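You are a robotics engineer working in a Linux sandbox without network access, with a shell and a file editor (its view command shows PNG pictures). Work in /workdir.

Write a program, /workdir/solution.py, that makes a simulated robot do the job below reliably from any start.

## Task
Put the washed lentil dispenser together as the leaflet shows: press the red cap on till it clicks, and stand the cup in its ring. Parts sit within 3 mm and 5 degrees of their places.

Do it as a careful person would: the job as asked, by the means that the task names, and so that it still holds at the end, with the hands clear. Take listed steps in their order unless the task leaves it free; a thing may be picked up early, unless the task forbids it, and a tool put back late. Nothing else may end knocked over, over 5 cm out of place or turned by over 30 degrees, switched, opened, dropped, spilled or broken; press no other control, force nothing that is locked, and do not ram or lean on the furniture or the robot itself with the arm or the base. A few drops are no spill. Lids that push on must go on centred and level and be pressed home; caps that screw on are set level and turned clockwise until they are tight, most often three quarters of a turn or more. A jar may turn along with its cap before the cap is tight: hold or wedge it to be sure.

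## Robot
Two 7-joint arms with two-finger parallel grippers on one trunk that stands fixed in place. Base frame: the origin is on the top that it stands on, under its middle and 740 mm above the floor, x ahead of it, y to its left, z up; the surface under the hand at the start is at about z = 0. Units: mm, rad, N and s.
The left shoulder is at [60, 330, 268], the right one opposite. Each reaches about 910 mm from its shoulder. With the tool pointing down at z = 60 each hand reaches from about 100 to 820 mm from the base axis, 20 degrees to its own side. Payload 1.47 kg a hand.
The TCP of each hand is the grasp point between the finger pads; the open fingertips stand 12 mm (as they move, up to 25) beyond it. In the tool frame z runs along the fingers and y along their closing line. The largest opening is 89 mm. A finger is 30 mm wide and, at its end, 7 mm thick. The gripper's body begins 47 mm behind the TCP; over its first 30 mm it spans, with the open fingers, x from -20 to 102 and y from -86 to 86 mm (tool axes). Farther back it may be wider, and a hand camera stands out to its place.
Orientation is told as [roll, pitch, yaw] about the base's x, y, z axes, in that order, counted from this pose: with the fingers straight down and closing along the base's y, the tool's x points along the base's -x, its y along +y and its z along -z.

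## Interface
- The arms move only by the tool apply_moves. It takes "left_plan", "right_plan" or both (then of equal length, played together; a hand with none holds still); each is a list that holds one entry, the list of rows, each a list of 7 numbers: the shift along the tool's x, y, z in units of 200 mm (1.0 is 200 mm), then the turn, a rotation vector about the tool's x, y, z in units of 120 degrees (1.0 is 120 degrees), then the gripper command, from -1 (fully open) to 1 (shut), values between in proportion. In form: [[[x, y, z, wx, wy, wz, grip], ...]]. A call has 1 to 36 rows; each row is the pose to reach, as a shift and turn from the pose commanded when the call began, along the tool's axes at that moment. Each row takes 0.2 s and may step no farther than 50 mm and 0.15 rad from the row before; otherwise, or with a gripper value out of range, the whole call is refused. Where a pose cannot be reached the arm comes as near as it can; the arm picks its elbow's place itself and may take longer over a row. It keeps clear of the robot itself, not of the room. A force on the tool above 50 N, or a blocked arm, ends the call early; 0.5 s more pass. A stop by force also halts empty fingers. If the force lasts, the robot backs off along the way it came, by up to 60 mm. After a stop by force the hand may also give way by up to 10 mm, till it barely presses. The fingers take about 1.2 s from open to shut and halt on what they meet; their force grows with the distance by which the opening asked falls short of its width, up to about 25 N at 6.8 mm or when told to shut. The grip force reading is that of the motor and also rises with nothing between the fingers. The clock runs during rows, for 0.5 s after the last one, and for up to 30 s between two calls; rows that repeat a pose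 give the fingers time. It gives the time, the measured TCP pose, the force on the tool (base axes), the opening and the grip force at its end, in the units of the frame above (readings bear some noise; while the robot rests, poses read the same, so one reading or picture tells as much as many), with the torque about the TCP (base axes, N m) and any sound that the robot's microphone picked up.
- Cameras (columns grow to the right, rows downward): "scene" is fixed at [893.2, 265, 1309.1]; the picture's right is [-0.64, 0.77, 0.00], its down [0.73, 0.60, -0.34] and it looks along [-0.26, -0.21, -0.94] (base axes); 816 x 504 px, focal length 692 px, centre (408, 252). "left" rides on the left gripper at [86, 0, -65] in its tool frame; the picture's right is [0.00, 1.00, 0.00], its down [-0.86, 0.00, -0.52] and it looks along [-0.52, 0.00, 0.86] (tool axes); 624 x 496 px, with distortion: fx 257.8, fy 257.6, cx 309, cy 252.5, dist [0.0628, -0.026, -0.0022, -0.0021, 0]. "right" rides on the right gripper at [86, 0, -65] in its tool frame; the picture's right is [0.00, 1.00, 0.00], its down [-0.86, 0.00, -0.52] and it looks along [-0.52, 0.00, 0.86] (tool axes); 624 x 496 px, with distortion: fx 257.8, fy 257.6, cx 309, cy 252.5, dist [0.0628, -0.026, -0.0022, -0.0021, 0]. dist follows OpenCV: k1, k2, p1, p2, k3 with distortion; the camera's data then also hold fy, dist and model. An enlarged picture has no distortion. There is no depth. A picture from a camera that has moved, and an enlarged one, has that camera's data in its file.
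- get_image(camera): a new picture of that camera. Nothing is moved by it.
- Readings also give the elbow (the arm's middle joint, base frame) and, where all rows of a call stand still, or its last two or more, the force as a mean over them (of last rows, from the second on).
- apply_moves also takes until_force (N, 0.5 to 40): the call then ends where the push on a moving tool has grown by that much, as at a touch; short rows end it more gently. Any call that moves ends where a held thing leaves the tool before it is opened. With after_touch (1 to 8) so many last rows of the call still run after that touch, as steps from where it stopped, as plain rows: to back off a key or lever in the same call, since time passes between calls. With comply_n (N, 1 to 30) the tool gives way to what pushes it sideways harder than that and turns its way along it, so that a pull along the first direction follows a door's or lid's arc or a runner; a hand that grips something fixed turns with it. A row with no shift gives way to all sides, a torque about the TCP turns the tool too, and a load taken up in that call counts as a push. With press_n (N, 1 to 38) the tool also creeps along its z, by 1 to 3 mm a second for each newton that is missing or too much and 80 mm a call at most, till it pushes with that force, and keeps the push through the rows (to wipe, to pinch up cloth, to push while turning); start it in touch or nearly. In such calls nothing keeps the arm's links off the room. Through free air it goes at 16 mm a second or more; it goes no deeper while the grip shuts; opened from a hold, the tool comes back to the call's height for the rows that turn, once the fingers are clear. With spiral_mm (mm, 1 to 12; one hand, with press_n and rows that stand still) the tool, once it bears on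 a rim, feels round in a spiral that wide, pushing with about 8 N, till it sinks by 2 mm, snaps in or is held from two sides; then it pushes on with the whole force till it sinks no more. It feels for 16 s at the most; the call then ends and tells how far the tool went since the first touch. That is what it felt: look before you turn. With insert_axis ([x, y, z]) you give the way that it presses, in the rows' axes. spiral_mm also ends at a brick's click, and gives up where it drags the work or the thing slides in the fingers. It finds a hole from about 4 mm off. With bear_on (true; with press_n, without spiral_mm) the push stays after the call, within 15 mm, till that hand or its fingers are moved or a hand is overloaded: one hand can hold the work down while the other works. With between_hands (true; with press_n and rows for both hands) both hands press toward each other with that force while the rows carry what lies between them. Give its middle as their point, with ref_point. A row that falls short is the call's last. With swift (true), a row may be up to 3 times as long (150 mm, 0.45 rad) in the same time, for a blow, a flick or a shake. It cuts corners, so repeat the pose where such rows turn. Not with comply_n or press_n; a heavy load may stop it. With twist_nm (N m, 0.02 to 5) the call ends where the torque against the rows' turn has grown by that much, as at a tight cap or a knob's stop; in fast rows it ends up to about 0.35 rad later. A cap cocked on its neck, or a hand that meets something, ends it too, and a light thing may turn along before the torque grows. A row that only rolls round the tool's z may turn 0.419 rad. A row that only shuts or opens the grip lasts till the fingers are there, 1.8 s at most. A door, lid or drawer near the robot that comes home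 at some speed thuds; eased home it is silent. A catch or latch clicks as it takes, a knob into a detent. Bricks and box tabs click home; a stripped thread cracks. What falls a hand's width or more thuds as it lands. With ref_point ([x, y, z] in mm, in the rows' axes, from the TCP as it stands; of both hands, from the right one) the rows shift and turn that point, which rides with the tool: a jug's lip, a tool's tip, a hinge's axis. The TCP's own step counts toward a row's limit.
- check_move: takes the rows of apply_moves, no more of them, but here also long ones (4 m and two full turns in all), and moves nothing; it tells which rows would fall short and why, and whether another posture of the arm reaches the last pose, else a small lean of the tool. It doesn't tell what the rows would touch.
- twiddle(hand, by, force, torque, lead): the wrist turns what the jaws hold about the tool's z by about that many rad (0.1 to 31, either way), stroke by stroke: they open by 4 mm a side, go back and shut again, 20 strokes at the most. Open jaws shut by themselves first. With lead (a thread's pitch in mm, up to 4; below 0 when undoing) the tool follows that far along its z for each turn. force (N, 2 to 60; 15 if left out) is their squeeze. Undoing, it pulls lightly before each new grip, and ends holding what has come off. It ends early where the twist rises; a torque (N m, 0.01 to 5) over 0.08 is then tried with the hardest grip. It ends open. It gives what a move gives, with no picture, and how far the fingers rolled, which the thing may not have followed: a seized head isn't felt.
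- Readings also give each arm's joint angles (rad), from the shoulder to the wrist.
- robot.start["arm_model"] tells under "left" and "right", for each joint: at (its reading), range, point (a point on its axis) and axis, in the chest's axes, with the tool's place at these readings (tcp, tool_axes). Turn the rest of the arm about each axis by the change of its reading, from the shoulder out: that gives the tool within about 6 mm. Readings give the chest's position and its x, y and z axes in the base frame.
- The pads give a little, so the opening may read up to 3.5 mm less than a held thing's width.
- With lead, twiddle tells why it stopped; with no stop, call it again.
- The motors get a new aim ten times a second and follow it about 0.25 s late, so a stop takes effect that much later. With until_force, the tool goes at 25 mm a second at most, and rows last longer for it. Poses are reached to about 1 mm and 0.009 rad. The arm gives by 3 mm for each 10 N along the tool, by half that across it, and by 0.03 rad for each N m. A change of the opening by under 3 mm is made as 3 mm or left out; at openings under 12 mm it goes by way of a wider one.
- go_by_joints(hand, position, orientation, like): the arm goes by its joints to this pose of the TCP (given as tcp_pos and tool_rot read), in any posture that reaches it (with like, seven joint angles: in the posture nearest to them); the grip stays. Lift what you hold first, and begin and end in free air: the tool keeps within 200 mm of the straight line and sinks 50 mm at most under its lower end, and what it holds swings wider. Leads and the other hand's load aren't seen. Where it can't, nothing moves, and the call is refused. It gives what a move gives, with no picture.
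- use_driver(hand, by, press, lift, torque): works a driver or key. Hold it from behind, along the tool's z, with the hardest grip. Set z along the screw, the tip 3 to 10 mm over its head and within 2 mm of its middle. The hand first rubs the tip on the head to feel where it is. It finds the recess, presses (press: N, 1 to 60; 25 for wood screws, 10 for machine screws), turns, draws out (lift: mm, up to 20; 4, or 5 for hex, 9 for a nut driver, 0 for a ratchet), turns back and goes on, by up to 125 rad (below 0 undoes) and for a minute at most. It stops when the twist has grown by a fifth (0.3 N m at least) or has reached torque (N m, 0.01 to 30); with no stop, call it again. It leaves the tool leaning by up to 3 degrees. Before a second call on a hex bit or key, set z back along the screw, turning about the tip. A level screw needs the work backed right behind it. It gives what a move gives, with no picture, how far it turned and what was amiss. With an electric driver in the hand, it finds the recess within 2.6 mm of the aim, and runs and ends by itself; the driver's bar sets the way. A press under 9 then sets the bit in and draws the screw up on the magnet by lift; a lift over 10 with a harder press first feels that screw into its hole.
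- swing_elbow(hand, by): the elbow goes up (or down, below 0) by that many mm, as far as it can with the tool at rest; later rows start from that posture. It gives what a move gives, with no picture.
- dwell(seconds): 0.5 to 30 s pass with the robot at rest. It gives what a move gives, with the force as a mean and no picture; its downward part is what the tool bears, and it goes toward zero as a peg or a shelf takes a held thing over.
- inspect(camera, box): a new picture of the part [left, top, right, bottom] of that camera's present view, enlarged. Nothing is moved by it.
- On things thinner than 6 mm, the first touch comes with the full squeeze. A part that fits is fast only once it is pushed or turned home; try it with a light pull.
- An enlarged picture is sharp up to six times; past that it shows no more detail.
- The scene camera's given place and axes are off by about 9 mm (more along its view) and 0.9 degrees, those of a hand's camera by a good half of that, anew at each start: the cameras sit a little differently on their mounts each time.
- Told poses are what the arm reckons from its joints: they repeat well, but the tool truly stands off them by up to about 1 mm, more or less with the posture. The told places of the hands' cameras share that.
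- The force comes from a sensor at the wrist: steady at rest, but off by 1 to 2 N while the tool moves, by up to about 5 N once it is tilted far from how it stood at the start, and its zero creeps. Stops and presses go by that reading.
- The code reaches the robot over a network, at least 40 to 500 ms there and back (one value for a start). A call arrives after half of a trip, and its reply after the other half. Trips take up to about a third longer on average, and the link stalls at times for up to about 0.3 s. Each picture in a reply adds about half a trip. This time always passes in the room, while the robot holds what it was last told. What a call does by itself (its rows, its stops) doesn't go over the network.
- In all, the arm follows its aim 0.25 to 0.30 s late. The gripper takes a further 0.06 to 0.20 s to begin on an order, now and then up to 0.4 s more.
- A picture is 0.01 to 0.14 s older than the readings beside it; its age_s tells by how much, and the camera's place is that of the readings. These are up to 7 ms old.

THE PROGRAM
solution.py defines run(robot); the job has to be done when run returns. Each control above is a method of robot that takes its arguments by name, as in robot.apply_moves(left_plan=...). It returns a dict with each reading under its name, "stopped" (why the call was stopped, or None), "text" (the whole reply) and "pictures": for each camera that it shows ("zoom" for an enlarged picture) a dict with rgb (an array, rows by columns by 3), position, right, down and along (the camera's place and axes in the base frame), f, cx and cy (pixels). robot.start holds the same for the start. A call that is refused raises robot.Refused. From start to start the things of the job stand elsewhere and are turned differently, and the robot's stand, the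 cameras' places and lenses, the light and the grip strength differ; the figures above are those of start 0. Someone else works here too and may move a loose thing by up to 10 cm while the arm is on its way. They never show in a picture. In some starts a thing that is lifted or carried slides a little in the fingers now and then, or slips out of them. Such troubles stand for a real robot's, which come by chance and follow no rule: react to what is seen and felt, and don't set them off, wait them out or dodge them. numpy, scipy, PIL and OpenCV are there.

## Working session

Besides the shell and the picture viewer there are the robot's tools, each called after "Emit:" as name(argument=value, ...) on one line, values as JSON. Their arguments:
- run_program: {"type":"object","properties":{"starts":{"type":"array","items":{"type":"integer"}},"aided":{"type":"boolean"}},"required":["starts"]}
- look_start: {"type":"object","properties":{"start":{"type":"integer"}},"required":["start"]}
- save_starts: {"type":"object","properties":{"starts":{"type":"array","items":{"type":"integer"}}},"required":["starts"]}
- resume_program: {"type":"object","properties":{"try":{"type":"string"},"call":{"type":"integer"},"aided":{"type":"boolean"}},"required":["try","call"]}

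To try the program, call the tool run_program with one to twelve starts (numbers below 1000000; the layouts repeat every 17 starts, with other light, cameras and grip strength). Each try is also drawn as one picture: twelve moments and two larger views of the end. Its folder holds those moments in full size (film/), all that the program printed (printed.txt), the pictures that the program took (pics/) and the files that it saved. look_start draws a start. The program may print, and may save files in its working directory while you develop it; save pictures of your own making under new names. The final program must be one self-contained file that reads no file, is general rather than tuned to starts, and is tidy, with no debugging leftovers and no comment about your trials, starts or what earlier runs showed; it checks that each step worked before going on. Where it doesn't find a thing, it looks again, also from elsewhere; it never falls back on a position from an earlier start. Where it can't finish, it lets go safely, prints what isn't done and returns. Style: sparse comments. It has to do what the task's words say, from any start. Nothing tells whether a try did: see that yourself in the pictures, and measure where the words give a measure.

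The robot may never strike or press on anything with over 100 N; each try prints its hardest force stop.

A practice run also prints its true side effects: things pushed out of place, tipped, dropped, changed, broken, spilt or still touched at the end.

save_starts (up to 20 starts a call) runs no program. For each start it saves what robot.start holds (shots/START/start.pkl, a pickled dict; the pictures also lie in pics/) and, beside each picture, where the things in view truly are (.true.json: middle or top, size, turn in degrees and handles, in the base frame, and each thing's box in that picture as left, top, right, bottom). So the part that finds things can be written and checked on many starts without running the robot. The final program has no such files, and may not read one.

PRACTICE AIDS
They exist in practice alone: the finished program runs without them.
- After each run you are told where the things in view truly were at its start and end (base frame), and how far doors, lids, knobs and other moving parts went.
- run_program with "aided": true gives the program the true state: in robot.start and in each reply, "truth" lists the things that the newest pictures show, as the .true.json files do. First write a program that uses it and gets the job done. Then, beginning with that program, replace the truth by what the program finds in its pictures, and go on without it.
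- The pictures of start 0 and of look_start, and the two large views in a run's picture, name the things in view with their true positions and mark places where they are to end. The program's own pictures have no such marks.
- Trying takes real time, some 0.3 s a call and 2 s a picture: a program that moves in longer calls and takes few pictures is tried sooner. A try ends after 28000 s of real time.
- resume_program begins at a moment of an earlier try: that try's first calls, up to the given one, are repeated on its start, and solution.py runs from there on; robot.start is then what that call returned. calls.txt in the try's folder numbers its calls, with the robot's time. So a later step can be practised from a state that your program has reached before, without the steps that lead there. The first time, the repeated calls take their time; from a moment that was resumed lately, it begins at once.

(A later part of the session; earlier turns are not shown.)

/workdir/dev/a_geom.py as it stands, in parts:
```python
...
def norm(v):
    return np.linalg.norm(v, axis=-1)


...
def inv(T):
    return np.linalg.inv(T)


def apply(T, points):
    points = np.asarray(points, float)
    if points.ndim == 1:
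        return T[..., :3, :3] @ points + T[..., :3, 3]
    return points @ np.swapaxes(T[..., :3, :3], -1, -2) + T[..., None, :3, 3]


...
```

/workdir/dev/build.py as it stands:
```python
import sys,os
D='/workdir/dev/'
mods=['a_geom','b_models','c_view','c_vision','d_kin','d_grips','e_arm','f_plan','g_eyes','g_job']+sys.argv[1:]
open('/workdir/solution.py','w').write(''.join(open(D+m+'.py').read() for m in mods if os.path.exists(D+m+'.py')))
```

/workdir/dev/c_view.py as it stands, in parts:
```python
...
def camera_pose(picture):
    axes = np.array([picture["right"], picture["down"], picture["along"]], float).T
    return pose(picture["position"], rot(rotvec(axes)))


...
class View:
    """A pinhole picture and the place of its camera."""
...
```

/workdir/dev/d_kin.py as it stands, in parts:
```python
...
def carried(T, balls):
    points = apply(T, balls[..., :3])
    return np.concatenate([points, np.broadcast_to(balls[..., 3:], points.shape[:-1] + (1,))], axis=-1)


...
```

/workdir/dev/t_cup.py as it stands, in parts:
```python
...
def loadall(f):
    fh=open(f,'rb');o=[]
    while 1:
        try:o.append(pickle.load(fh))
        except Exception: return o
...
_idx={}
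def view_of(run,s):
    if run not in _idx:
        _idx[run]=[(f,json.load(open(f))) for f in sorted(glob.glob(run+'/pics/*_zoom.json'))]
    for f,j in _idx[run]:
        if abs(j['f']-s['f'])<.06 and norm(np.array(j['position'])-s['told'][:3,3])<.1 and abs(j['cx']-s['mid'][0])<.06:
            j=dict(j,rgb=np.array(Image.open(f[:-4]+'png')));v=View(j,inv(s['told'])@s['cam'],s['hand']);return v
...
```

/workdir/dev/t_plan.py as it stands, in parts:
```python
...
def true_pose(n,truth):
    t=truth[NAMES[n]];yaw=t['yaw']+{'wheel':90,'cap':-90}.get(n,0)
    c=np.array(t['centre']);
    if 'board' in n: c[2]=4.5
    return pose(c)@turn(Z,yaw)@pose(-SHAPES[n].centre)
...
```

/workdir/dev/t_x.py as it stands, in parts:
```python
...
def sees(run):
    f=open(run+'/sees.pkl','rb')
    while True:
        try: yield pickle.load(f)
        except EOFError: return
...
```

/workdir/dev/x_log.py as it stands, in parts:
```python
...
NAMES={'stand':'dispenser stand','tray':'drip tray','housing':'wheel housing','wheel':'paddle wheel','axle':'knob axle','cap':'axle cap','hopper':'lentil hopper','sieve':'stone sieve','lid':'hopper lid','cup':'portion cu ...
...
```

Emit:
run_program(starts=[102,112,113,114,115,116,117,118], aided=true)

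```text
start 102: the program ran to its end; ended at 935 s after 692 calls; force stops 0; side effects: none; picture: runs/050_start102/film.png
truly, at the start (base frame, mm): dispenser stand middle [485.0, -23.0, 52.0], turned 115.0 degrees; drip tray middle [606.0, -351.0, 20.0], turned -104.0 degrees; wheel housing middle [454.0, 195.0, 49.0], turned 87.0 degrees; paddle wheel middle [460.0, 295.0, 39.0], turned -3.0 degrees; knob axle middle [543.0, 268.0, 28.0], turned 88.0 degrees; lentil hopper middle [373.0, -331.0, 54.0], turned -80.0 degrees; stone sieve middle [394.0, -217.0, 20.0], turned -84.0 degrees; hopper lid middle [586.0, -237.0, 24.0], turned 89.0 degrees; portion cup middle [655.0, 170.0, 34.0], turned -6.0 degrees; axle cap middle [582.0, 179.0, 20.0], turned 177.0 degrees; dispenser leaflet middle [194.0, 27.0, 133.0], turned 82.0 degrees; wheel board middle [528.0, 271.0, 20.0], turned 87.0 degrees; hopper board middle [525.0, -306.0, 5.0], turned 89.0 degrees
truly, at the end (base frame, mm): dispenser stand middle [485.0, -23.0, 52.0], turned 115.0 degrees; drip tray middle [493.0, -20.0, 25.0], turned 114.0 degrees; wheel housing middle [482.0, -25.0, 129.0], turned -65.0 degrees; paddle wheel middle [483.0, -25.0, 137.0], turned 25.0 degrees; knob axle middle [481.0, -20.0, 137.0], turned 24.0 degrees; lentil hopper middle [483.0, -25.0, 205.0], turned 115.0 degrees; stone sieve middle [483.0, -25.0, 244.0], turned 114.0 degrees; hopper lid middle [483.0, -25.0, 263.0], turned -155.0 degrees; portion cup middle [503.0, -15.0, 43.0], turned 114.0 degrees; axle cap middle [498.0, -59.0, 136.0], turned -155.0 degrees; hopper board middle [525.0, -306.0, 5.0], turned 89.0 degrees; wheel board middle [526.0, 271.0, 20.0], turned 87.0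 degrees; teal t-shirt middle [287.0, -604.0, 40.0], its own corners (two of the hem, then the upper outer ends) [[226.0, -630.0, 5.0], [277.0, -583.0, 5.0], [393.0, -616.0, 5.0], [311.0, -644.0, 5.0]], the middle of its top edge [302.0, -623.0, 83.0], 17% lying open
692 9 The dispenser is put together.
calls 692 clock 935.2 cpu 167

start 112: the program ran to its end; ended at 1654 s after 870 calls; force stops 0; side effects: none; picture: runs/050_start112/film.png
truly, at the start (base frame, mm): dispenser stand middle [471.0, 48.0, 52.0], turned 19.0 degrees; drip tray middle [653.0, -345.0, 20.0], turned -162.0 degrees; wheel housing middle [455.0, 240.0, 49.0], turned 90.0 degrees; paddle wheel middle [456.0, 340.0, 39.0], turned 0.0 degrees; knob axle middle [540.0, 318.0, 28.0], turned 92.0 degrees; lentil hopper middle [368.0, -327.0, 52.0], turned 24.0 degrees; stone sieve middle [569.0, -185.0, 20.0], turned 163.0 degrees; hopper lid middle [637.0, -25.0, 15.0], turned 167.0 degrees; portion cup middle [663.0, 139.0, 24.0], turned 7.0 degrees; axle cap middle [584.0, 231.0, 20.0], turned -179.0 degrees; dispenser leaflet middle [194.0, -13.0, 133.0], turned 90.0 degrees; wheel board middle [525.0, 320.0, 20.0], turned 90.0 degrees; hopper board middle [532.0, -260.0, 5.0], turned 93.0 degrees
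truly, at the end (base frame, mm): dispenser stand middle [471.0, 48.0, 52.0], turned 19.0 degrees; drip tray middle [473.0, 39.0, 25.0], turned 19.0 degrees; wheel housing middle [471.0, 50.0, 129.0], turned -162.0 degrees; paddle wheel middle [471.0, 49.0, 137.0], turned -72.0 degrees; knob axle middle [477.0, 51.0, 136.0], turned -73.0 degrees; lentil hopper middle [471.0, 50.0, 205.0], turned 18.0 degrees; stone sieve middle [472.0, 50.0, 244.0], turned -162.0 degrees; hopper lid middle [472.0, 50.0, 263.0], turned 108.0 degrees; portion cup middle [479.0, 27.0, 43.0], turned 19.0 degrees; axle cap middle [436.0, 38.0, 136.0], turned 109.0 degrees; teal t-shirt middle [287.0, -554.0, 40.0], its own corners (two of the hem, then the upper outer ends) [[226.0, -580.0, 5.0], [277.0, -533.0, 5.0], [394.0, -566.0, 5.0], [311.0, -594.0, 5.0]], the middle of its top edge [303.0, -573.0, 83.0], 17% lying open; clothes basket middle [305.0, -542.0, 45.0], turned 90.0 degrees; wheel board middle [523.0, 320.0, 20.0], turned 91.0 degrees; hopper board middle [532.0, -260.0, 5.0], turned 93.0 degrees
113 0 Setback: the right hand fell short: stopped in row 5 (right hand): the held thing left the
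166 0 Setback: the tray has slid in the fingers.
551 6 Setback: the sieve is not where it should be.
582 6 Setback: the fingers met something on their way to the sieve.
602 6 Setback: the fingers met something on their way to the sieve.
628 6 Setback: the sieve has slid in the fingers.
870 9 The dispenser is put together.
calls 870 clock 1653.9 cpu 166

start 113: the program ran to its end; ended at 948 s after 739 calls; force stops 0; side effects: none; picture: runs/050_start113/film.png
truly, at the start (base frame, mm): dispenser stand middle [461.0, -77.0, 52.0], turned -144.0 degrees; drip tray middle [606.0, -497.0, 20.0], turned 46.0 degrees; wheel housing middle [449.0, 167.0, 49.0], turned -145.0 degrees; paddle wheel middle [459.0, 248.0, 39.0], turned -3.0 degrees; knob axle middle [542.0, 222.0, 28.0], turned 88.0 degrees; lentil hopper middle [367.0, -323.0, 53.0], turned 19.0 degrees; stone sieve middle [651.0, -326.0, 20.0], turned 57.0 degrees; hopper lid middle [661.0, -136.0, 15.0], turned -55.0 degrees; portion cup middle [666.0, 308.0, 36.0], turned -125.0 degrees; axle cap middle [582.0, 134.0, 20.0], turned 178.0 degrees; dispenser leaflet middle [182.0, -42.0, 133.0], turned 84.0 degrees; wheel board middle [527.0, 225.0, 20.0], turned 87.0 degrees
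truly, at the end (base frame, mm): dispenser stand middle [461.0, -77.0, 52.0], turned -144.0 degrees; drip tray middle [456.0, -69.0, 25.0], turned -144.0 degrees; wheel housing middle [463.0, -78.0, 129.0], turned -143.0 degrees; paddle wheel middle [462.0, -79.0, 137.0], turned 126.0 degrees; knob axle middle [458.0, -81.0, 136.0], turned 125.0 degrees; lentil hopper middle [463.0, -78.0, 205.0], turned 37.0 degrees; stone sieve middle [463.0, -79.0, 244.0], turned 37.0 degrees; hopper lid middle [463.0, -79.0, 263.0], turned 37.0 degrees; portion cup middle [448.0, -58.0, 43.0], turned -143.0 degrees; axle cap middle [493.0, -56.0, 136.0], turned 125.0 degrees; hopper board middle [525.0, -360.0, 5.0], turned 90.0 degrees; wheel board middle [526.0, 225.0, 20.0], turned 87.0 degrees
739 9 The dispenser is put together.
calls 739 clock 948.3 cpu 144

start 114: the program ran to its end; ended at 1165 s after 762 calls; force stops 0; side effects: none; picture: runs/050_start114/film.png
truly, at the start (base frame, mm): dispenser stand middle [529.0, -8.0, 52.0], turned 57.0 degrees; drip tray middle [637.0, -395.0, 20.0], turned -58.0 degrees; wheel housing middle [450.0, 189.0, 49.0], turned 90.0 degrees; paddle wheel middle [451.0, 289.0, 39.0], turned 0.0 degrees; knob axle middle [535.0, 266.0, 28.0], turned 93.0 degrees; lentil hopper middle [452.0, -410.0, 55.0], turned -19.0 degrees; stone sieve middle [395.0, -239.0, 20.0], turned -138.0 degrees; hopper lid middle [566.0, -204.0, 24.0], turned -50.0 degrees; portion cup middle [544.0, 463.0, 25.0], turned 83.0 degrees; axle cap middle [579.0, 179.0, 20.0], turned -180.0 degrees; dispenser leaflet middle [185.0, -50.0, 133.0], turned 95.0 degrees; wheel board middle [520.0, 268.0, 20.0], turned 90.0 degrees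; hopper board middle [508.0, -308.0, 5.0], turned 86.0 degrees
truly, at the end (base frame, mm): dispenser stand middle [529.0, -8.0, 52.0], turned 57.0 degrees; drip tray middle [537.0, -13.0, 25.0], turned 57.0 degrees; wheel housing middle [526.0, -7.0, 129.0], turned 57.0 degrees; paddle wheel middle [526.0, -7.0, 137.0], turned -32.0 degrees; knob axle middle [529.0, -2.0, 136.0], turned -34.0 degrees; lentil hopper middle [527.0, -7.0, 205.0], turned 57.0 degrees; stone sieve middle [527.0, -7.0, 244.0], turned -123.0 degrees; hopper lid middle [526.0, -7.0, 263.0], turned 147.0 degrees; portion cup middle [549.0, -21.0, 43.0], turned 58.0 degrees; axle cap middle [507.0, -38.0, 136.0], turned -33.0 degrees; hopper board middle [508.0, -308.0, 5.0], turned 86.0 degrees; wheel board middle [519.0, 269.0, 20.0], turned 90.0 degrees; teal t-shirt middle [287.0, -604.0, 40.0], its own corners (two of the hem, then the upper outer ends) [[226.0, -630.0, 5.0], [277.0, -583.0, 5.0], [394.0, -616.0, 5.0], [311.0, -644.0, 5.0]], the middle of its top edge [303.0, -623.0, 83.0], 17% lying open; clothes basket middle [305.0, -592.0, 45.0], turned 90.0 degrees
762 9 The dispenser is put together.
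calls 762 clock 1165.3 cpu 173

start 115: the program ran to its end; ended at 1070 s after 655 calls; force stops 0; side effects: none; picture: runs/050_start115/film.png
truly, at the start (base frame, mm): dispenser stand middle [439.0, 47.0, 52.0], turned -160.0 degrees; drip tray middle [628.0, -20.0, 11.0], turned -118.0 degrees; wheel housing middle [462.0, 232.0, 49.0], turned 93.0 degrees; paddle wheel middle [458.0, 331.0, 39.0], turned 3.0 degrees; knob axle middle [543.0, 313.0, 28.0], turned 93.0 degrees; lentil hopper middle [468.0, -362.0, 55.0], turned 11.0 degrees; stone sieve middle [403.0, -214.0, 20.0], turned 91.0 degrees; hopper lid middle [602.0, -292.0, 24.0], turned -68.0 degrees; portion cup middle [650.0, 347.0, 34.0], turned -114.0 degrees; axle cap middle [592.0, 229.0, 20.0], turned -177.0 degrees; dispenser leaflet middle [205.0, -23.0, 133.0], turned 88.0 degrees; hopper board middle [525.0, -260.0, 5.0], turned 90.0 degrees; wheel board middle [528.0, 315.0, 20.0], turned 93.0 degrees
truly, at the end (base frame, mm): dispenser stand middle [439.0, 47.0, 52.0], turned -160.0 degrees; drip tray middle [436.0, 55.0, 25.0], turned -160.0 degrees; wheel housing middle [441.0, 44.0, 129.0], turned 20.0 degrees; paddle wheel middle [441.0, 44.0, 137.0], turned -71.0 degrees; knob axle middle [436.0, 42.0, 136.0], turned -69.0 degrees; lentil hopper middle [441.0, 45.0, 205.0], turned -159.0 degrees; stone sieve middle [440.0, 44.0, 244.0], turned 21.0 degrees; hopper lid middle [439.0, 44.0, 263.0], turned 111.0 degrees; portion cup middle [432.0, 67.0, 43.0], turned -160.0 degrees; axle cap middle [476.0, 56.0, 136.0], turned -69.0 degrees; teal t-shirt middle [287.0, -554.0, 40.0], its own corners (two of the hem, then the upper outer ends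) [[226.0, -580.0, 5.0], [277.0, -533.0, 5.0], [393.0, -566.0, 5.0], [311.0, -594.0, 5.0]], the middle of its top edge [302.0, -573.0, 83.0], 17% lying open; clothes basket middle [305.0, -542.0, 45.0], turned 90.0 degrees; wheel board middle [528.0, 315.0, 20.0], turned 93.0 degrees; hopper board middle [525.0, -260.0, 5.0], turned 90.0 degrees
655 9 The dispenser is put together.
calls 655 clock 1070.3 cpu 122

start 116: the program ran to its end; ended at 1044 s after 746 calls; force stops 0; side effects: none; picture: runs/050_start116/film.png
truly, at the start (base frame, mm): dispenser stand middle [498.0, 34.0, 52.0], turned 60.0 degrees; drip tray middle [655.0, -331.0, 20.0], turned 4.0 degrees; wheel housing middle [446.0, 250.0, 49.0], turned 92.0 degrees; paddle wheel middle [444.0, 350.0, 39.0], turned 2.0 degrees; knob axle middle [529.0, 331.0, 28.0], turned 95.0 degrees; lentil hopper middle [521.0, -325.0, 55.0], turned 172.0 degrees; stone sieve middle [377.0, -177.0, 18.0], turned 62.0 degrees; hopper lid middle [619.0, -164.0, 24.0], turned -32.0 degrees; portion cup middle [689.0, 196.0, 25.0], turned -14.0 degrees; axle cap middle [576.0, 245.0, 20.0], turned -177.0 degrees; dispenser leaflet middle [195.0, 34.0, 133.0], turned 86.0 degrees; wheel board middle [514.0, 332.0, 20.0], turned 92.0 degrees; hopper board middle [525.0, -260.0, 5.0], turned 90.0 degrees
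truly, at the end (base frame, mm): dispenser stand middle [498.0, 34.0, 52.0], turned 60.0 degrees; drip tray middle [506.0, 29.0, 25.0], turned 60.0 degrees; wheel housing middle [496.0, 35.0, 129.0], turned 60.0 degrees; paddle wheel middle [496.0, 35.0, 137.0], turned -30.0 degrees; knob axle middle [498.0, 39.0, 137.0], turned -31.0 degrees; lentil hopper middle [496.0, 35.0, 205.0], turned 60.0 degrees; stone sieve middle [496.0, 35.0, 244.0], turned -121.0 degrees; hopper lid middle [495.0, 35.0, 263.0], turned -121.0 degrees; portion cup middle [517.0, 22.0, 43.0], turned 59.0 degrees; axle cap middle [477.0, 2.0, 136.0], turned -31.0 degrees; teal t-shirt middle [287.0, -554.0, 40.0], its own corners (two of the hem, then the upper outer ends) [[226.0, -580.0, 5.0], [277.0, -533.0, 5.0], [394.0, -566.0, 5.0], [311.0, -594.0, 5.0]], the middle of its top edge [303.0, -573.0, 83.0], 17% lying open; clothes basket middle [305.0, -542.0, 45.0], turned 90.0 degrees; wheel board middle [512.0, 332.0, 20.0], turned 92.0 degrees; hopper board middle [525.0, -260.0, 5.0], turned 90.0 degrees
545 6 Setback: the sieve has slid in the fingers.
652 8 Setback: the cup has slid in the fingers.
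746 9 The dispenser is put together.
calls 746 clock 1043.7 cpu 165

start 117: the program ran to its end; ended at 1119 s after 736 calls; force stops 0; side effects: none; picture: runs/050_start117/film.png
truly, at the start (base frame, mm): dispenser stand middle [449.0, 52.0, 52.0], turned -8.0 degrees; drip tray middle [639.0, -372.0, 20.0], turned -21.0 degrees; wheel housing middle [455.0, 240.0, 49.0], turned 90.0 degrees; paddle wheel middle [456.0, 340.0, 39.0], turned 0.0 degrees; knob axle middle [540.0, 318.0, 28.0], turned 93.0 degrees; lentil hopper middle [451.0, -327.0, 55.0], turned -23.0 degrees; stone sieve middle [398.0, -146.0, 17.0], turned -88.0 degrees; hopper lid middle [634.0, -146.0, 24.0], turned -140.0 degrees; portion cup middle [635.0, 77.0, 25.0], turned 107.0 degrees; axle cap middle [584.0, 231.0, 20.0], turned -179.0 degrees; hopper board middle [553.0, -269.0, 5.0], turned 91.0 degrees; dispenser leaflet middle [199.0, 21.0, 133.0], turned 103.0 degrees; wheel board middle [525.0, 320.0, 20.0], turned 90.0 degrees
truly, at the end (base frame, mm): dispenser stand middle [449.0, 52.0, 52.0], turned -8.0 degrees; drip tray middle [447.0, 42.0, 25.0], turned -9.0 degrees; wheel housing middle [449.0, 54.0, 129.0], turned 172.0 degrees; paddle wheel middle [449.0, 54.0, 137.0], turned -98.0 degrees; knob axle middle [455.0, 53.0, 136.0], turned -98.0 degrees; lentil hopper middle [449.0, 54.0, 205.0], turned -8.0 degrees; stone sieve middle [448.0, 54.0, 244.0], turned 172.0 degrees; hopper lid middle [448.0, 54.0, 263.0], turned -98.0 degrees; portion cup middle [447.0, 28.0, 43.0], turned -8.0 degrees; axle cap middle [412.0, 59.0, 136.0], turned 85.0 degrees; teal t-shirt middle [287.0, -554.0, 40.0], its own corners (two of the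 hem, then the upper outer ends) [[226.0, -580.0, 5.0], [277.0, -533.0, 5.0], [393.0, -566.0, 5.0], [311.0, -594.0, 5.0]], the middle of its top edge [302.0, -573.0, 83.0], 17% lying open; clothes basket middle [305.0, -542.0, 45.0], turned 90.0 degrees; wheel board middle [525.0, 320.0, 20.0], turned 90.0 degrees; hopper board middle [553.0, -269.0, 5.0], turned 91.0 degrees
314 4 Setback: the cap is not where it should be.
599 8 Setback: the cup is not where it should be.
736 9 The dispenser is put together.
calls 736 clock 1119.4 cpu 232

start 118: the program ran to its end; ended at 1206 s after 764 calls; force stops 0; side effects: none; picture: runs/050_start118/film.png
truly, at the start (base frame, mm): dispenser stand middle [464.0, 12.0, 52.0], turned -158.0 degrees; drip tray middle [555.0, -421.0, 19.0], turned -174.0 degrees; wheel housing middle [455.0, 240.0, 49.0], turned 90.0 degrees; paddle wheel middle [456.0, 340.0, 39.0], turned 0.0 degrees; knob axle middle [540.0, 318.0, 28.0], turned 94.0 degrees; lentil hopper middle [438.0, -316.0, 55.0], turned -16.0 degrees; stone sieve middle [446.0, -205.0, 20.0], turned 90.0 degrees; hopper lid middle [639.0, -160.0, 24.0], turned 76.0 degrees; portion cup middle [438.0, 444.0, 34.0], turned -113.0 degrees; axle cap middle [584.0, 231.0, 20.0], turned -179.0 degrees; wheel board middle [525.0, 320.0, 20.0], turned 90.0 degrees; dispenser leaflet middle [192.0, -26.0, 133.0], turned 87.0 degrees; hopper board middle [521.0, -274.0, 5.0], turned 90.0 degrees
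truly, at the end (base frame, mm): dispenser stand middle [464.0, 12.0, 52.0], turned -158.0 degrees; drip tray middle [460.0, 20.0, 25.0], turned -158.0 degrees; wheel housing middle [465.0, 10.0, 129.0], turned 22.0 degrees; paddle wheel middle [465.0, 10.0, 137.0], turned 112.0 degrees; knob axle middle [459.0, 8.0, 136.0], turned 111.0 degrees; lentil hopper middle [464.0, 10.0, 205.0], turned 21.0 degrees; stone sieve middle [464.0, 9.0, 244.0], turned -159.0 degrees; hopper lid middle [464.0, 9.0, 263.0], turned 111.0 degrees; portion cup middle [454.0, 32.0, 43.0], turned -159.0 degrees; axle cap middle [499.0, 24.0, 136.0], turned -66.0 degrees; teal t-shirt middle [287.0, -554.0, 40.0], its own corners (two of the hem, then the upper outer ends) [[226.0, -580.0, 5.0], [277.0, -533.0, 5.0], [393.0, -566.0, 5.0], [311.0, -594.0, 5.0]], the middle of its top edge [302.0, -573.0, 83.0], 17% lying open; clothes basket middle [305.0, -542.0, 45.0], turned 90.0 degrees; wheel board middle [525.0, 320.0, 20.0], turned 90.0 degrees; hopper board middle [521.0, -274.0, 5.0], turned 90.0 degrees
460 6 Setback: the sieve is not where it should be.
764 9 The dispenser is put together.
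calls 764 clock 1206.0 cpu 146
```

```bash
cd /workdir/runs; grep TRUE 050_*/log.txt | cut -c5-; awk '$2>800 && $2<1330 {printf "%s:%s:%s ", $1,int($2),substr($4,1,2)}' 049_start102/calls.txt | tr ' ' '\n' | grep ":in" | tr '\n' ' '; echo; ls 049_start102/pics | sort -n | grep png | sed -n '150,230p' | tr '\n' ' '; cat ../dev/mont.py
```

```text
start102/log.txt:692 TRUE tray -0.7,0.1,0.3 housing -0.5,0.9,0 wheel -1,0,0 axle -0.7,-0.3,0 cap -1.1,0.7,-1 hopper -1,0,0 sieve -1,0,0.5 lid -1,0,0 cup -0.4,2.4,0
start112/log.txt:870 TRUE tray -1,-0.6,0.3 housing 0.7,-0.8,0 wheel 0.3,-1.8,0 axle 1.5,-1.8,-1 cap 0.7,-0.8,-1 hopper 0.7,-0.8,0 sieve 1.6,-1.1,0.5 lid 1.6,-1.1,0 cup 0.7,-0.4,0
start113/log.txt:739 TRUE tray -0.7,-0.8,0.3 housing -1,-0.7,0 wheel 0.4,-0.5,0 axle -0.3,-1.2,-1 cap -1.2,-0.9,-1 hopper -1,-0.7,0 sieve -0.4,0.1,0.5 lid -0.4,0.1,0 cup -0.7,-0.9,0
start114/log.txt:762 TRUE tray 0.2,-0.8,0.3 housing -0.8,0.4,0 wheel -0.8,0.4,0 axle -0.1,0.6,-1 cap -0.1,-0.6,-1 hopper -0.3,-0.5,0 sieve -0.3,-0.5,0.5 lid -0.8,0.4,0 cup 0,-1.7,0
start115/log.txt:655 TRUE tray 0.1,0.1,0.3 housing -0.9,0.8,0 wheel -0.9,0.8,0 axle -0.6,1,-1 cap -0.8,1.5,-1 hopper -1.2,-0.1,0 sieve 0.1,0.5,0.5 lid 1,0.1,0 cup -0.3,0.9,0
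start116/log.txt:746 TRUE tray -0.3,-0.8,0.3 housing -0.1,-0.5,0 wheel -0.1,-0.5,0 axle -0.8,-0.2,0 cap -1.2,-0.5,-1 hopper -0.1,-0.5,0 sieve -0.1,-0.5,0.5 lid -0.6,0.4,0 cup -0.9,-0.3,0
start117/log.txt:736 TRUE tray -0.6,-1.6,0.3 housing -0.3,-0.7,0 wheel -0.3,-0.7,0 axle 0.7,-0.9,-1 cap -0.6,-0.9,-1 hopper -0.3,-0.7,0 sieve -1.3,-0.9,0.5 lid -1.3,-0.9,0 cup 1.4,-1.9,0
start118/log.txt:764 TRUE tray 0.7,-0.3,0.3 housing -0.2,-0.5,0 wheel -0.2,-0.5,0 axle 1,-0.9,-1 cap 0.1,-0.7,-1 hopper 0.7,-0.8,0 sieve 1.1,0.1,0.5 lid 1.1,0.1,0 cup 1.8,-0.2,0
592:800:in 595:803:in 600:807:in 605:811:in 616:823:in 617:823:in 622:831:in 625:833:in 628:836:in 634:843:in 639:849:in 650:860:in 651:860:in 654:862:in 657:866:in 662:870:in 671:880:in 672:881:in 676:895:in 679:897:in 682:900:in 688:906:in 693:912:in 701:922:in 702:922:in 705:924:in 708:928:in 713:931:in 725:946:in 729:951:in 732:954:in 735:959:in 738:968:in 741:971:in 744:973:in 749:979:in 753:983:in 754:984:in 759:988:in 764:992:in 772:1000:in 777:1003:in 785:1011:in 790:1015:in 795:1019:in 803:1027:in 808:1030:in 816:1038:in 821:1042:in 829:1050:in 834:1054:in 839:1057:in 847:1065:in 852:1069:in 870:1090:in 874:1094:in 875:1094:in 876:1094:in 877:1095:in 878:1095:in 879:1095:in 880:1095:in 884:1104:in 888:1109:in 891:1113:in 894:1117:in 911:1143:in 915:1148:in 918:1162:in 921:1164:in 924:1167:in 930:1173:in 935:1180:in 944:1189:in 945:1189:in 948:1191:in 951:1195:in 956:1198:in 961:1202:in 974:1217:in 978:1222:in 981:1226:in 984:1230:in 991:1249:in 994:1251:in 997:1253:in 1003:1260:in 1007:1265:in 1008:1265:in 1013:1269:in 1018:1273:in 1026:1281:in 1031:1285:in 1036:1288:in 1044:1296:in 1049:1300:in 1054:1304:in 1065:1317:in 1069:1322:in 1072:1326:in 
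701_zoom.png 702_zoom.png 705_zoom.png 708_zoom.png 713_zoom.png 723_zoom.png 724_zoom.png 728_zoom.png 731_zoom.png 734_zoom.png 740_zoom.png 745_zoom.png 754_zoom.png 755_zoom.png 758_zoom.png 761_zoom.png 766_zoom.png 778_zoom.png 782_zoom.png 785_zoom.png 788_zoom.png 791_zoom.png 795_zoom.png 798_zoom.png 803_zoom.png 807_zoom.png 808_zoom.png 813_zoom.png 818_zoom.png 826_zoom.png 831_zoom.png 839_zoom.png 844_zoom.png 849_zoom.png 858_zoom.png 863_zoom.png 871_zoom.png 876_zoom.png 884_zoom.png 889_zoom.png 894_zoom.png 902_zoom.png 907_zoom.png 926_zoom.png 930_zoom.png 931_zoom.png 932_zoom.png 933_zoom.png 934_zoom.png 935_zoom.png 936_zoom.png 940_zoom.png 944_zoom.png 947_zoom.png 950_zoom.png 968_zoom.png 972_zoom.png 975_zoom.png 978_zoom.png 981_zoom.png 987_zoom.png 992_zoom.png 1001_zoom.png 1002_zoom.png 1005_zoom.png 1009_zoom.png 1014_zoom.png 1019_zoom.png 1032_zoom.png 1036_zoom.png 1039_zoom.png 1042_zoom.png 1049_zoom.png 1052_zoom.png 1055_zoom.png 1062_zoom.png 1066_zoom.png 1067_zoom.png 1072_zoom.png 1077_zoom.png 1085_zoom.png import sys
from PIL import Image, ImageDraw
def mont(files,out,cols=2,scale=1.0):
    ims=[Image.open(f).convert('RGB') for f in files]
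    w=int(max(i.width for i in ims)*scale);h=int(max(i.height for i in ims)*scale)
    rows=(len(ims)+cols-1)//cols
    M=Image.new('RGB',(w*cols,h*rows))
    for k,i in enumerate(ims):
        i=i.resize((int(i.width*scale),int(i.height*scale)),Image.LANCZOS)
        ImageDraw.Draw(i).text((3,3),files[k][-40:],fill=(255,255,0))
        M.paste(i,((k%cols)*w,(k//cols)*h))
    M.save(out)
if __name__=='__main__':
    mont(sys.argv[4:],sys.argv[1],int(sys.argv[2]),float(sys.argv[3]))
```

```bash
cd /workdir/runs/049_start102/pics; python ../../../dev/mont.py /tmp/m.jpg 5 0.4 $(for n in 692 695 701 702 705 708 713 723 724 728 731 734 740 745 754 755 758 761 766 778 782 785 788 791 795 798 803 807 808 813; do ls ${n}_zoom.png 2>/dev/null; done); python -c "
from PIL import Image;print(Image.open('/tmp/m.jpg').size)"; cd ../../../dev; W=140 ./lg 050_start102 600 692 "confirm|centre|lower|cup " | tail -22;  W=140 ./lg 050_start117 600 792 "confirm|centre|lower|cup " | tail -12
```

```text
(1245, 1188)
612 confirm lid 0.1,0.3,0.4|-0.6,-0.5,0.3 axis -1.5,-0.5
612 PLAN cup 3.1 left cost 3.1 grip [  0.  -76.3  58.8] z [ 0.   0.4 -0.9] lean 26 DOWN None
620 see cup  q 0.75 seen 0.86 v1 d -1.4,4.6,0.3|-0.2,0.2,0.4 err 2.2,3.3,-1.2 y -5.7/-6 t 0.3/0
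623 see cup  q 0.75 seen 0.83 v1 d 0.1,0.2,0.2|0,0,0 err 2.4,3.5,-1 y -5.7/-6 t 0.3/0
623 see cup  q 0.73 seen 1.70 v2 d 0,-0.2,0.2|0,0,0 err 2.3,3.1,-0.9 y -5.7/-6 t 0.2/0
626 see cup  q 0.73 seen 0.56 v1 d -0.1,0.7,0.3|-0.1,0.2,-0.2 err 2.1,3.9,-0.5 y -5.9/-6 t 0.2/0
626 see cup  q 0.66 seen 2.24 v3 d -0.2,-1.1,0.6|-0.2,0.1,-0.1 err 2.1,2.2,-0.2 y -5.8/-6 t 0.2/0
632 see cup  q 0.72 seen 0.51 v1 d 0.3,0.9,0.4|0,0,-0.6 err 2.2,3.1,0.1 y -6.4/-6 t 0.2/0
632 see cup  q 0.63 seen 2.75 v4 d -0.1,-0.7,0.3|-0.1,0.1,-0.1 err 2,1.5,0.1 y -5.9/-6 t 0.3/0
637 see cup held q 0.69 seen 0.18 v1 d 0.8,-0.1,1.4|0.2,0,-0.8 err 1.4,1.8,0.6 y -6.3/-6 t 0.2/1
647 see cup held q 0.69 seen 0.29 v1 d 2.4,0.1,-2.3|-0.7,0.5,-0.4 err 1.9,0.9,0.4 y 113.8/114 t 1.1/3
652 see cup held q 0.69 seen 0.30 v1 d 0.3,0.1,0.5|-0.2,-0.2,-0.1 err 2.6,0.2,0.6 y 114.3/115 t 0.3/3
655 see cup held q 0.60 seen 0.33 v1 d 0.9,0.4,0.4|-0.1,-0.1,-0.2 err 3.3,0.6,0.5 y 113.7/114 t 0.2/4
660 see cup held q 0.57 seen 0.28 v1 d 0.9,0.5,0.3|0,-0.1,-0.1 err 2.8,1.1,1 y 114.3/115 t 0.3/4
665 lower cup True [ 0.3 -0.8  2.9]
675 see cup  q 0.55 seen 1.13 v2 d 0,0.4,-1.2|-0.5,-0.2,0.3 err 2.4,0.9,1.8 y 114.0/114 t 0.6/0
675 confirm cup 0.2,0.8,1.3|0,0.3,-0.1 axis 0.2,1.1
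692 TRUE tray -0.7,0.1,0.3 housing -0.5,0.9,0 wheel -1,0,0 axle -0.7,-0.3,0 cap -1.1,0.7,-1 hopper -1,0,0 sieve -1,0,0.5 lid -1,0,0 cup -0.4
667 see cup  q 0.48 seen 0.52 v1 d -1.8,-1.3,0.1|0.2,0.1,0.3 err -1.5,-2.9,0.7 y 116.0/116 t 0.4/0
667 see cup  q 0.62 seen 2.79 v4 d 0.3,0.2,0.2|0,0,0 err 0.7,-1.5,0.8 y 115.7/116 t 0.2/0
672 see cup held q 0.54 seen 0.26 v1 d -0.4,-2.4,0.2|0.1,0.2,-0.2 err 0,-2.1,1.3 y 115.5/116 t 0.4/0
684 see cup held q 0.49 seen 0.30 v1 d 0,-1.1,-0.9|0.6,0,0.1 err -1.1,0.5,0.5 y -8.0/-8 t 0.5/1
689 see cup held q 0.57 seen 0.30 v1 d 0.1,-0.1,0.1|0.1,0.1,0 err -1,0.3,0.6 y -7.9/-8 t 0.2/1
692 see cup held q 0.50 seen 0.30 v1 d 0.2,-0.2,-0.4|-0.8,0.2,0.1 err -0.4,0.5,0.5 y -7.4/-8 t 1.0/1
697 see cup held q 0.47 seen 0.31 v1 d 0.4,-0.4,-0.4|-0.7,0.2,0 err -0.7,0.5,0.9 y -8.4/-9 t 0.6/1
702 see cup held q 0.48 seen 0.31 v1 d 0.3,-0.4,-0.6|-0.8,0.1,0.1 err -0.9,1.2,1.1 y -7.9/-8 t 0.1/1
706 lower cup True [ 0.6 -0.4  0.3]
718 see cup  q 0.59 seen 1.18 v2 d -0.6,-1.4,-0.1|0.2,0.4,0.6 err -1,-0.7,0.8 y -7.3/-8 t 0.6/0
718 confirm cup 0.3,-1.6,0|-0.3,0.4,0.4 axis 0.3,-1.3
736 TRUE tray -0.6,-1.6,0.3 housing -0.3,-0.7,0 wheel -0.3,-0.7,0 axle 0.7,-0.9,-1 cap -0.6,-0.9,-1 hopper -0.3,-0.7,0 sieve -1.3,-0.9,0.5 l
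```

View /tmp/m.jpg

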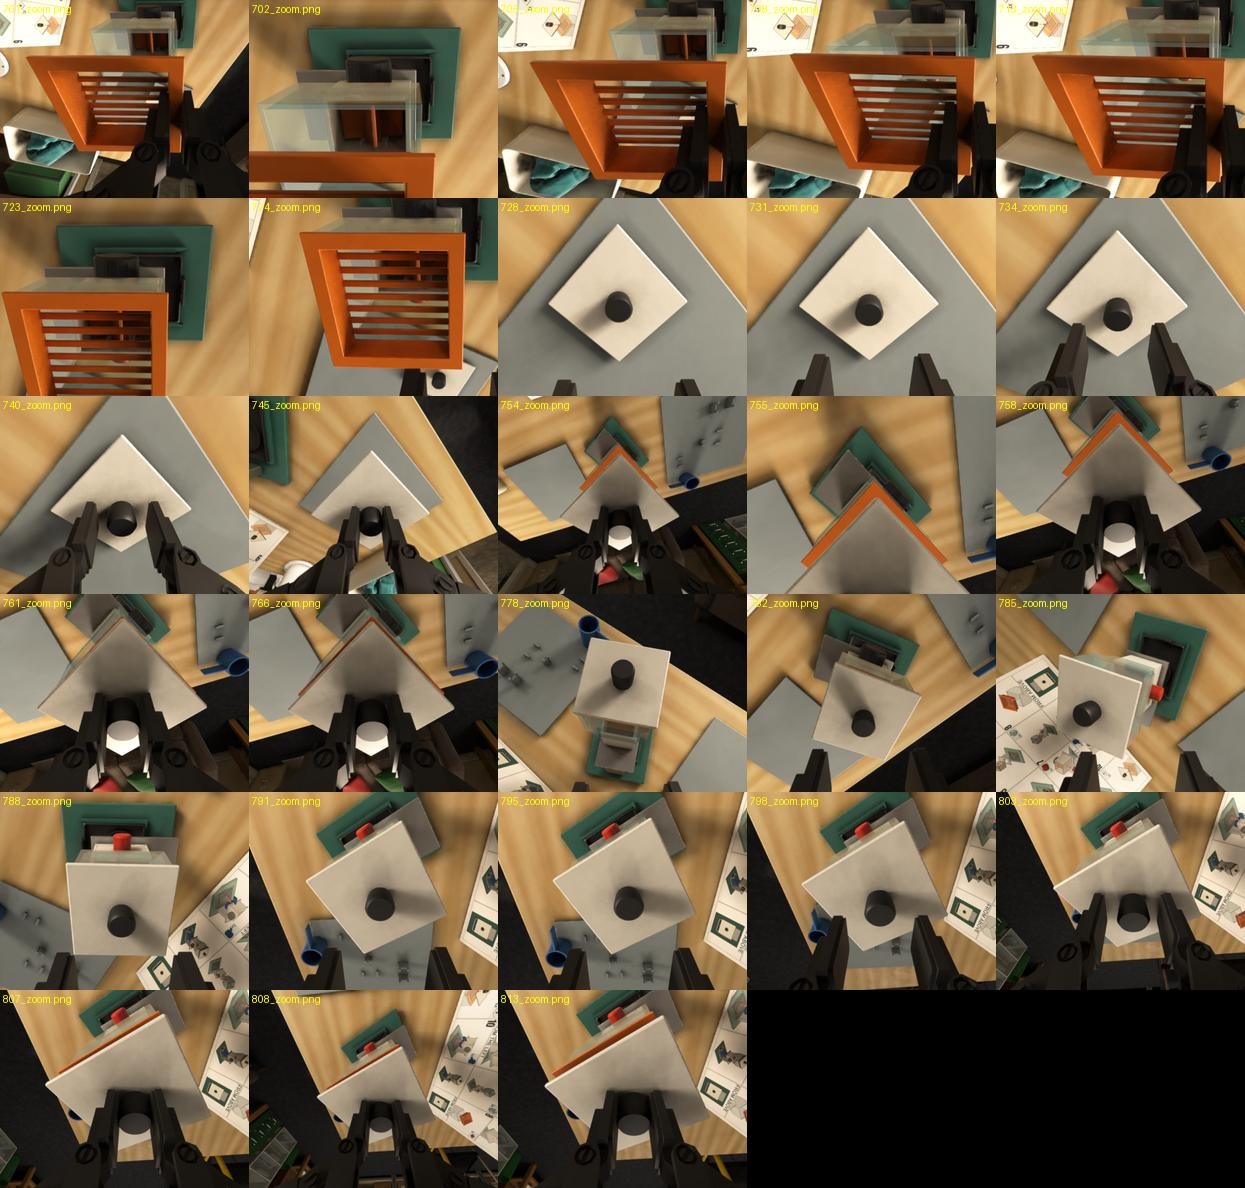

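```bash
cd /workdir/dev; cat t_cup.py; cat data.py; W=140 ./lg 050_start102 665 676; du -sh ../runs; df -h /workdir | tail -1
```

```text
from t_plan import *
import glob,collections
from PIL import Image
def loadall(f):
    fh=open(f,'rb');o=[]
    while 1:
        try:o.append(pickle.load(fh))
        except Exception: return o
def err(n,T,t):
    return (apply(T,SHAPES[n].centre)-t['centre'])@T[:3,:3]
_idx={}
def view_of(run,s):
    if run not in _idx:
        _idx[run]=[(f,json.load(open(f))) for f in sorted(glob.glob(run+'/pics/*_zoom.json'))]
    for f,j in _idx[run]:
        if abs(j['f']-s['f'])<.06 and norm(np.array(j['position'])-s['told'][:3,3])<.1 and abs(j['cx']-s['mid'][0])<.06:
            j=dict(j,rgb=np.array(Image.open(f[:-4]+'png')));v=View(j,inv(s['told'])@s['cam'],s['hand']);return v
if __name__=='__main__':
  R=collections.defaultdict(list)
  for run in sorted(sum((glob.glob('/workdir/runs/%s_*'%b) for b in sys.argv[1:]),[])):
    try: ss=loadall(run+'/sees.pkl')
    except OSError: continue
    ss=[s for s in ss if s['name']=='cup' and s['truth'] and s['q']>.3]
    for k,s in enumerate(ss):
        if s['truth']['tilt']>2: continue
        e=err('cup',s['T'],s['truth'])
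        if abs(e).max()>6: continue
        if s['held']: key='held first' if not ss[k-1]['held'] else 'held last' if k+1==len(ss) or not ss[k+1]['held'] else 'held mid'
        elif k+1<len(ss) and ss[k+1]['held']: key='pre 0'
        elif k+2<len(ss) and ss[k+2]['held']: key='pre 35'
        elif k+1==len(ss): key='confirm'
        else: key='far'
        R[key].append(e)
  for k in R: e=np.array(R[k]);print(k,len(e),'mean',e.mean(0),'sd',e.std(0),'max',abs(e).max(0))
import pickle,glob,re,time,sys,json,os
exec(''.join(open('/workdir/dev/'+f).read() for f in('a_geom.py','b_models.py','c_view.py','c_vision.py','d_kin.py','e_arm.py') if os.path.exists('/workdir/dev/'+f)))
np.set_printoptions(suppress=True,precision=2,linewidth=170)
NAMES={'stand':'dispenser stand','tray':'drip tray','housing':'wheel housing','wheel':'paddle wheel','axle':'knob axle','cap':'axle cap','hopper':'lentil hopper','sieve':'stone sieve','lid':'hopper lid','cup':'portion cup','leaflet':'dispenser leaflet','left board':'wheel board','right board':'hopper board','basket':'clothes basket'}
RUNS={int(re.search(r'start(\d+)',f)[1]):f for f in glob.glob('/workdir/runs/009*/data.pkl')+glob.glob('/workdir/runs/010*/data.pkl')}
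def load(st):
    d=pickle.load(open(RUNS[st],'rb'));V={}
    for o in d['out']: V[o['side'],o['tag']]=View(o['pic'],np.eye(4),o['hand']);V[o['side'],o['tag']].pic=o['pic']
    return V,d['truth']
def true_pose(n,truth):
    t=truth[NAMES[n]];yaw=t['yaw']+{'wheel':90,'cap':-90}.get(n,0)
    return pose(t['centre'])@turn(Z,yaw)@pose(-SHAPES[n].centre)
def overlay(v,items,scale=1):
    im=np.ascontiguousarray((v.rgb[...,::-1]*255).astype(np.uint8))
    for n,T in items:
        P,D,ok=SHAPES[n].outline(apply(inv(T),v.eye));P=apply(T,P)
        for u in v.project(P[ok&v.shows(P)]): cv2.circle(im,tuple(int(q) for q in u*8),9,(255,0,255),-1,cv2.LINE_AA,3)
    return cv2.resize(im,None,fx=scale,fy=scale,interpolation=cv2.INTER_AREA)
def sheet(ims,cols,out='/workdir/view/m.png'):
    ims=list(ims)
    while len(ims)%cols: ims.append(ims[0]*0)
    cv2.imwrite(out,np.vstack([np.hstack(ims[i:i+cols]) for i in range(0,len(ims),cols)]))
665   move left 2 {'until_force': 4} -> 547.6,4.6,80.9 F -0.6,-0.9,0.2 gap 4.7 stopped in row 2 (left hand): the force on the tool changed b
665 lower cup True [ 0.3 -0.8  2.9]
666   move left 1 {} -> 547.8,5,80.8 F -0.5,-0.6,0 gap 22.9 
675 see stand  q 0.39 seen 0.59 v2 d 0.7,0.7,0|0,0,0 err 0.3,-0.5,-0.7 y 114.1/115 t 0.3/0
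675 see stand  q 0.40 seen 0.59 v2 d 0.9,0.8,0.1|0,0,-0.1 err 0.5,-0.4,-0.6 y 114.1/115 t 0.3/0
675 see stand  q 0.44 seen 0.60 v2 d 0.5,0.3,0.4|0,0,0 err 1,-0.1,-0.2 y 114.1/115 t 0.3/0
675 see cup  q 0.55 seen 1.13 v2 d 0,0.4,-1.2|-0.5,-0.2,0.3 err 2.4,0.9,1.8 y 114.0/114 t 0.6/0
675 STATE ['tray', 'housing', 'wheel', 'axle', 'cap', 'hopper', 'sieve', 'lid', 'cup'] ('cup',)
675 confirm cup 0.2,0.8,1.3|0,0.3,-0.1 axis 0.2,1.1
7.8G	../runs
/dev/vda        252G  9.3G   72G  12% /
```

```bash
cd /workdir/dev; python build.py; cat > t_cup2.py <<'EOF'
from t_cup import *
import re
def views_before(run,s,count):
    v=view_of(run,s);L=sorted(_idx_of(run),key=lambda x:int(x[0].split('/')[-1].split('_')[0]))
    k=[i for i,(f,j) in enumerate(L) if abs(j['f']-s['f'])<.06 and norm(np.array(j['position'])-s['told'][:3,3])<.1 and abs(j['cx']-s['mid'][0])<.06][-1]
    out=[]
    for f,j in L[k-count+1:k+1]:
        j=dict(j,rgb=np.array(Image.open(f[:-4]+'png')));told=camera_pose(j)
        out.append(View(j,inv(s['told'])@s['cam'],carried(told@inv(s['told']),s['hand'])))
    return out
import t_cup
def _idx_of(run): return t_cup._idx[run]
if __name__=='__main__':
  cases=[]
  for run in sorted(sum((glob.glob('/workdir/runs/%s_*'%b) for b in ('037','039','040','044','048','050')),[])):
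    ss=loadall(run+'/sees.pkl')
    for name,count in (('cup',2),('lid',4)):
      for k,s in enumerate(ss):
        if s['name']==name and not s['held'] and ss[k-1]['name']=='stand' and ss[k-1]['n']==s['n'] and s['truth'] and ss[k-1]['truth'] and s['truth']['tilt']<2 and s['q']>.3:
            st=ss[k-1];Ts=true_pose('stand',{NAMES['stand']:st['truth']})
            true=apply(inv(Ts),np.array(s['truth']['centre']))
            if abs(true[2]-{'cup':43,'lid':263}[name])>2: continue
            vs=views_before(run,s,count)
            cases.append(dict(run=run,name=name,n=s['n'],views=[(np.uint8(v.rgb*255+.5),v.T,v.f,v.middle,v.hand) for v in vs],T=s['T'],stand=st['T'],covers=s['covers'],true=true))
  print(collections.Counter(c['name'] for c in cases));pickle.dump(cases,open('/tmp/cases.pkl','wb'))
EOF
export OMP_NUM_THREADS=1 OPENBLAS_NUM_THREADS=1; time python t_cup2.py
```

```text
Counter({'cup': 68, 'lid': 50})
real	0m10.381s
user	0m7.897s
sys	0m1.238s
```

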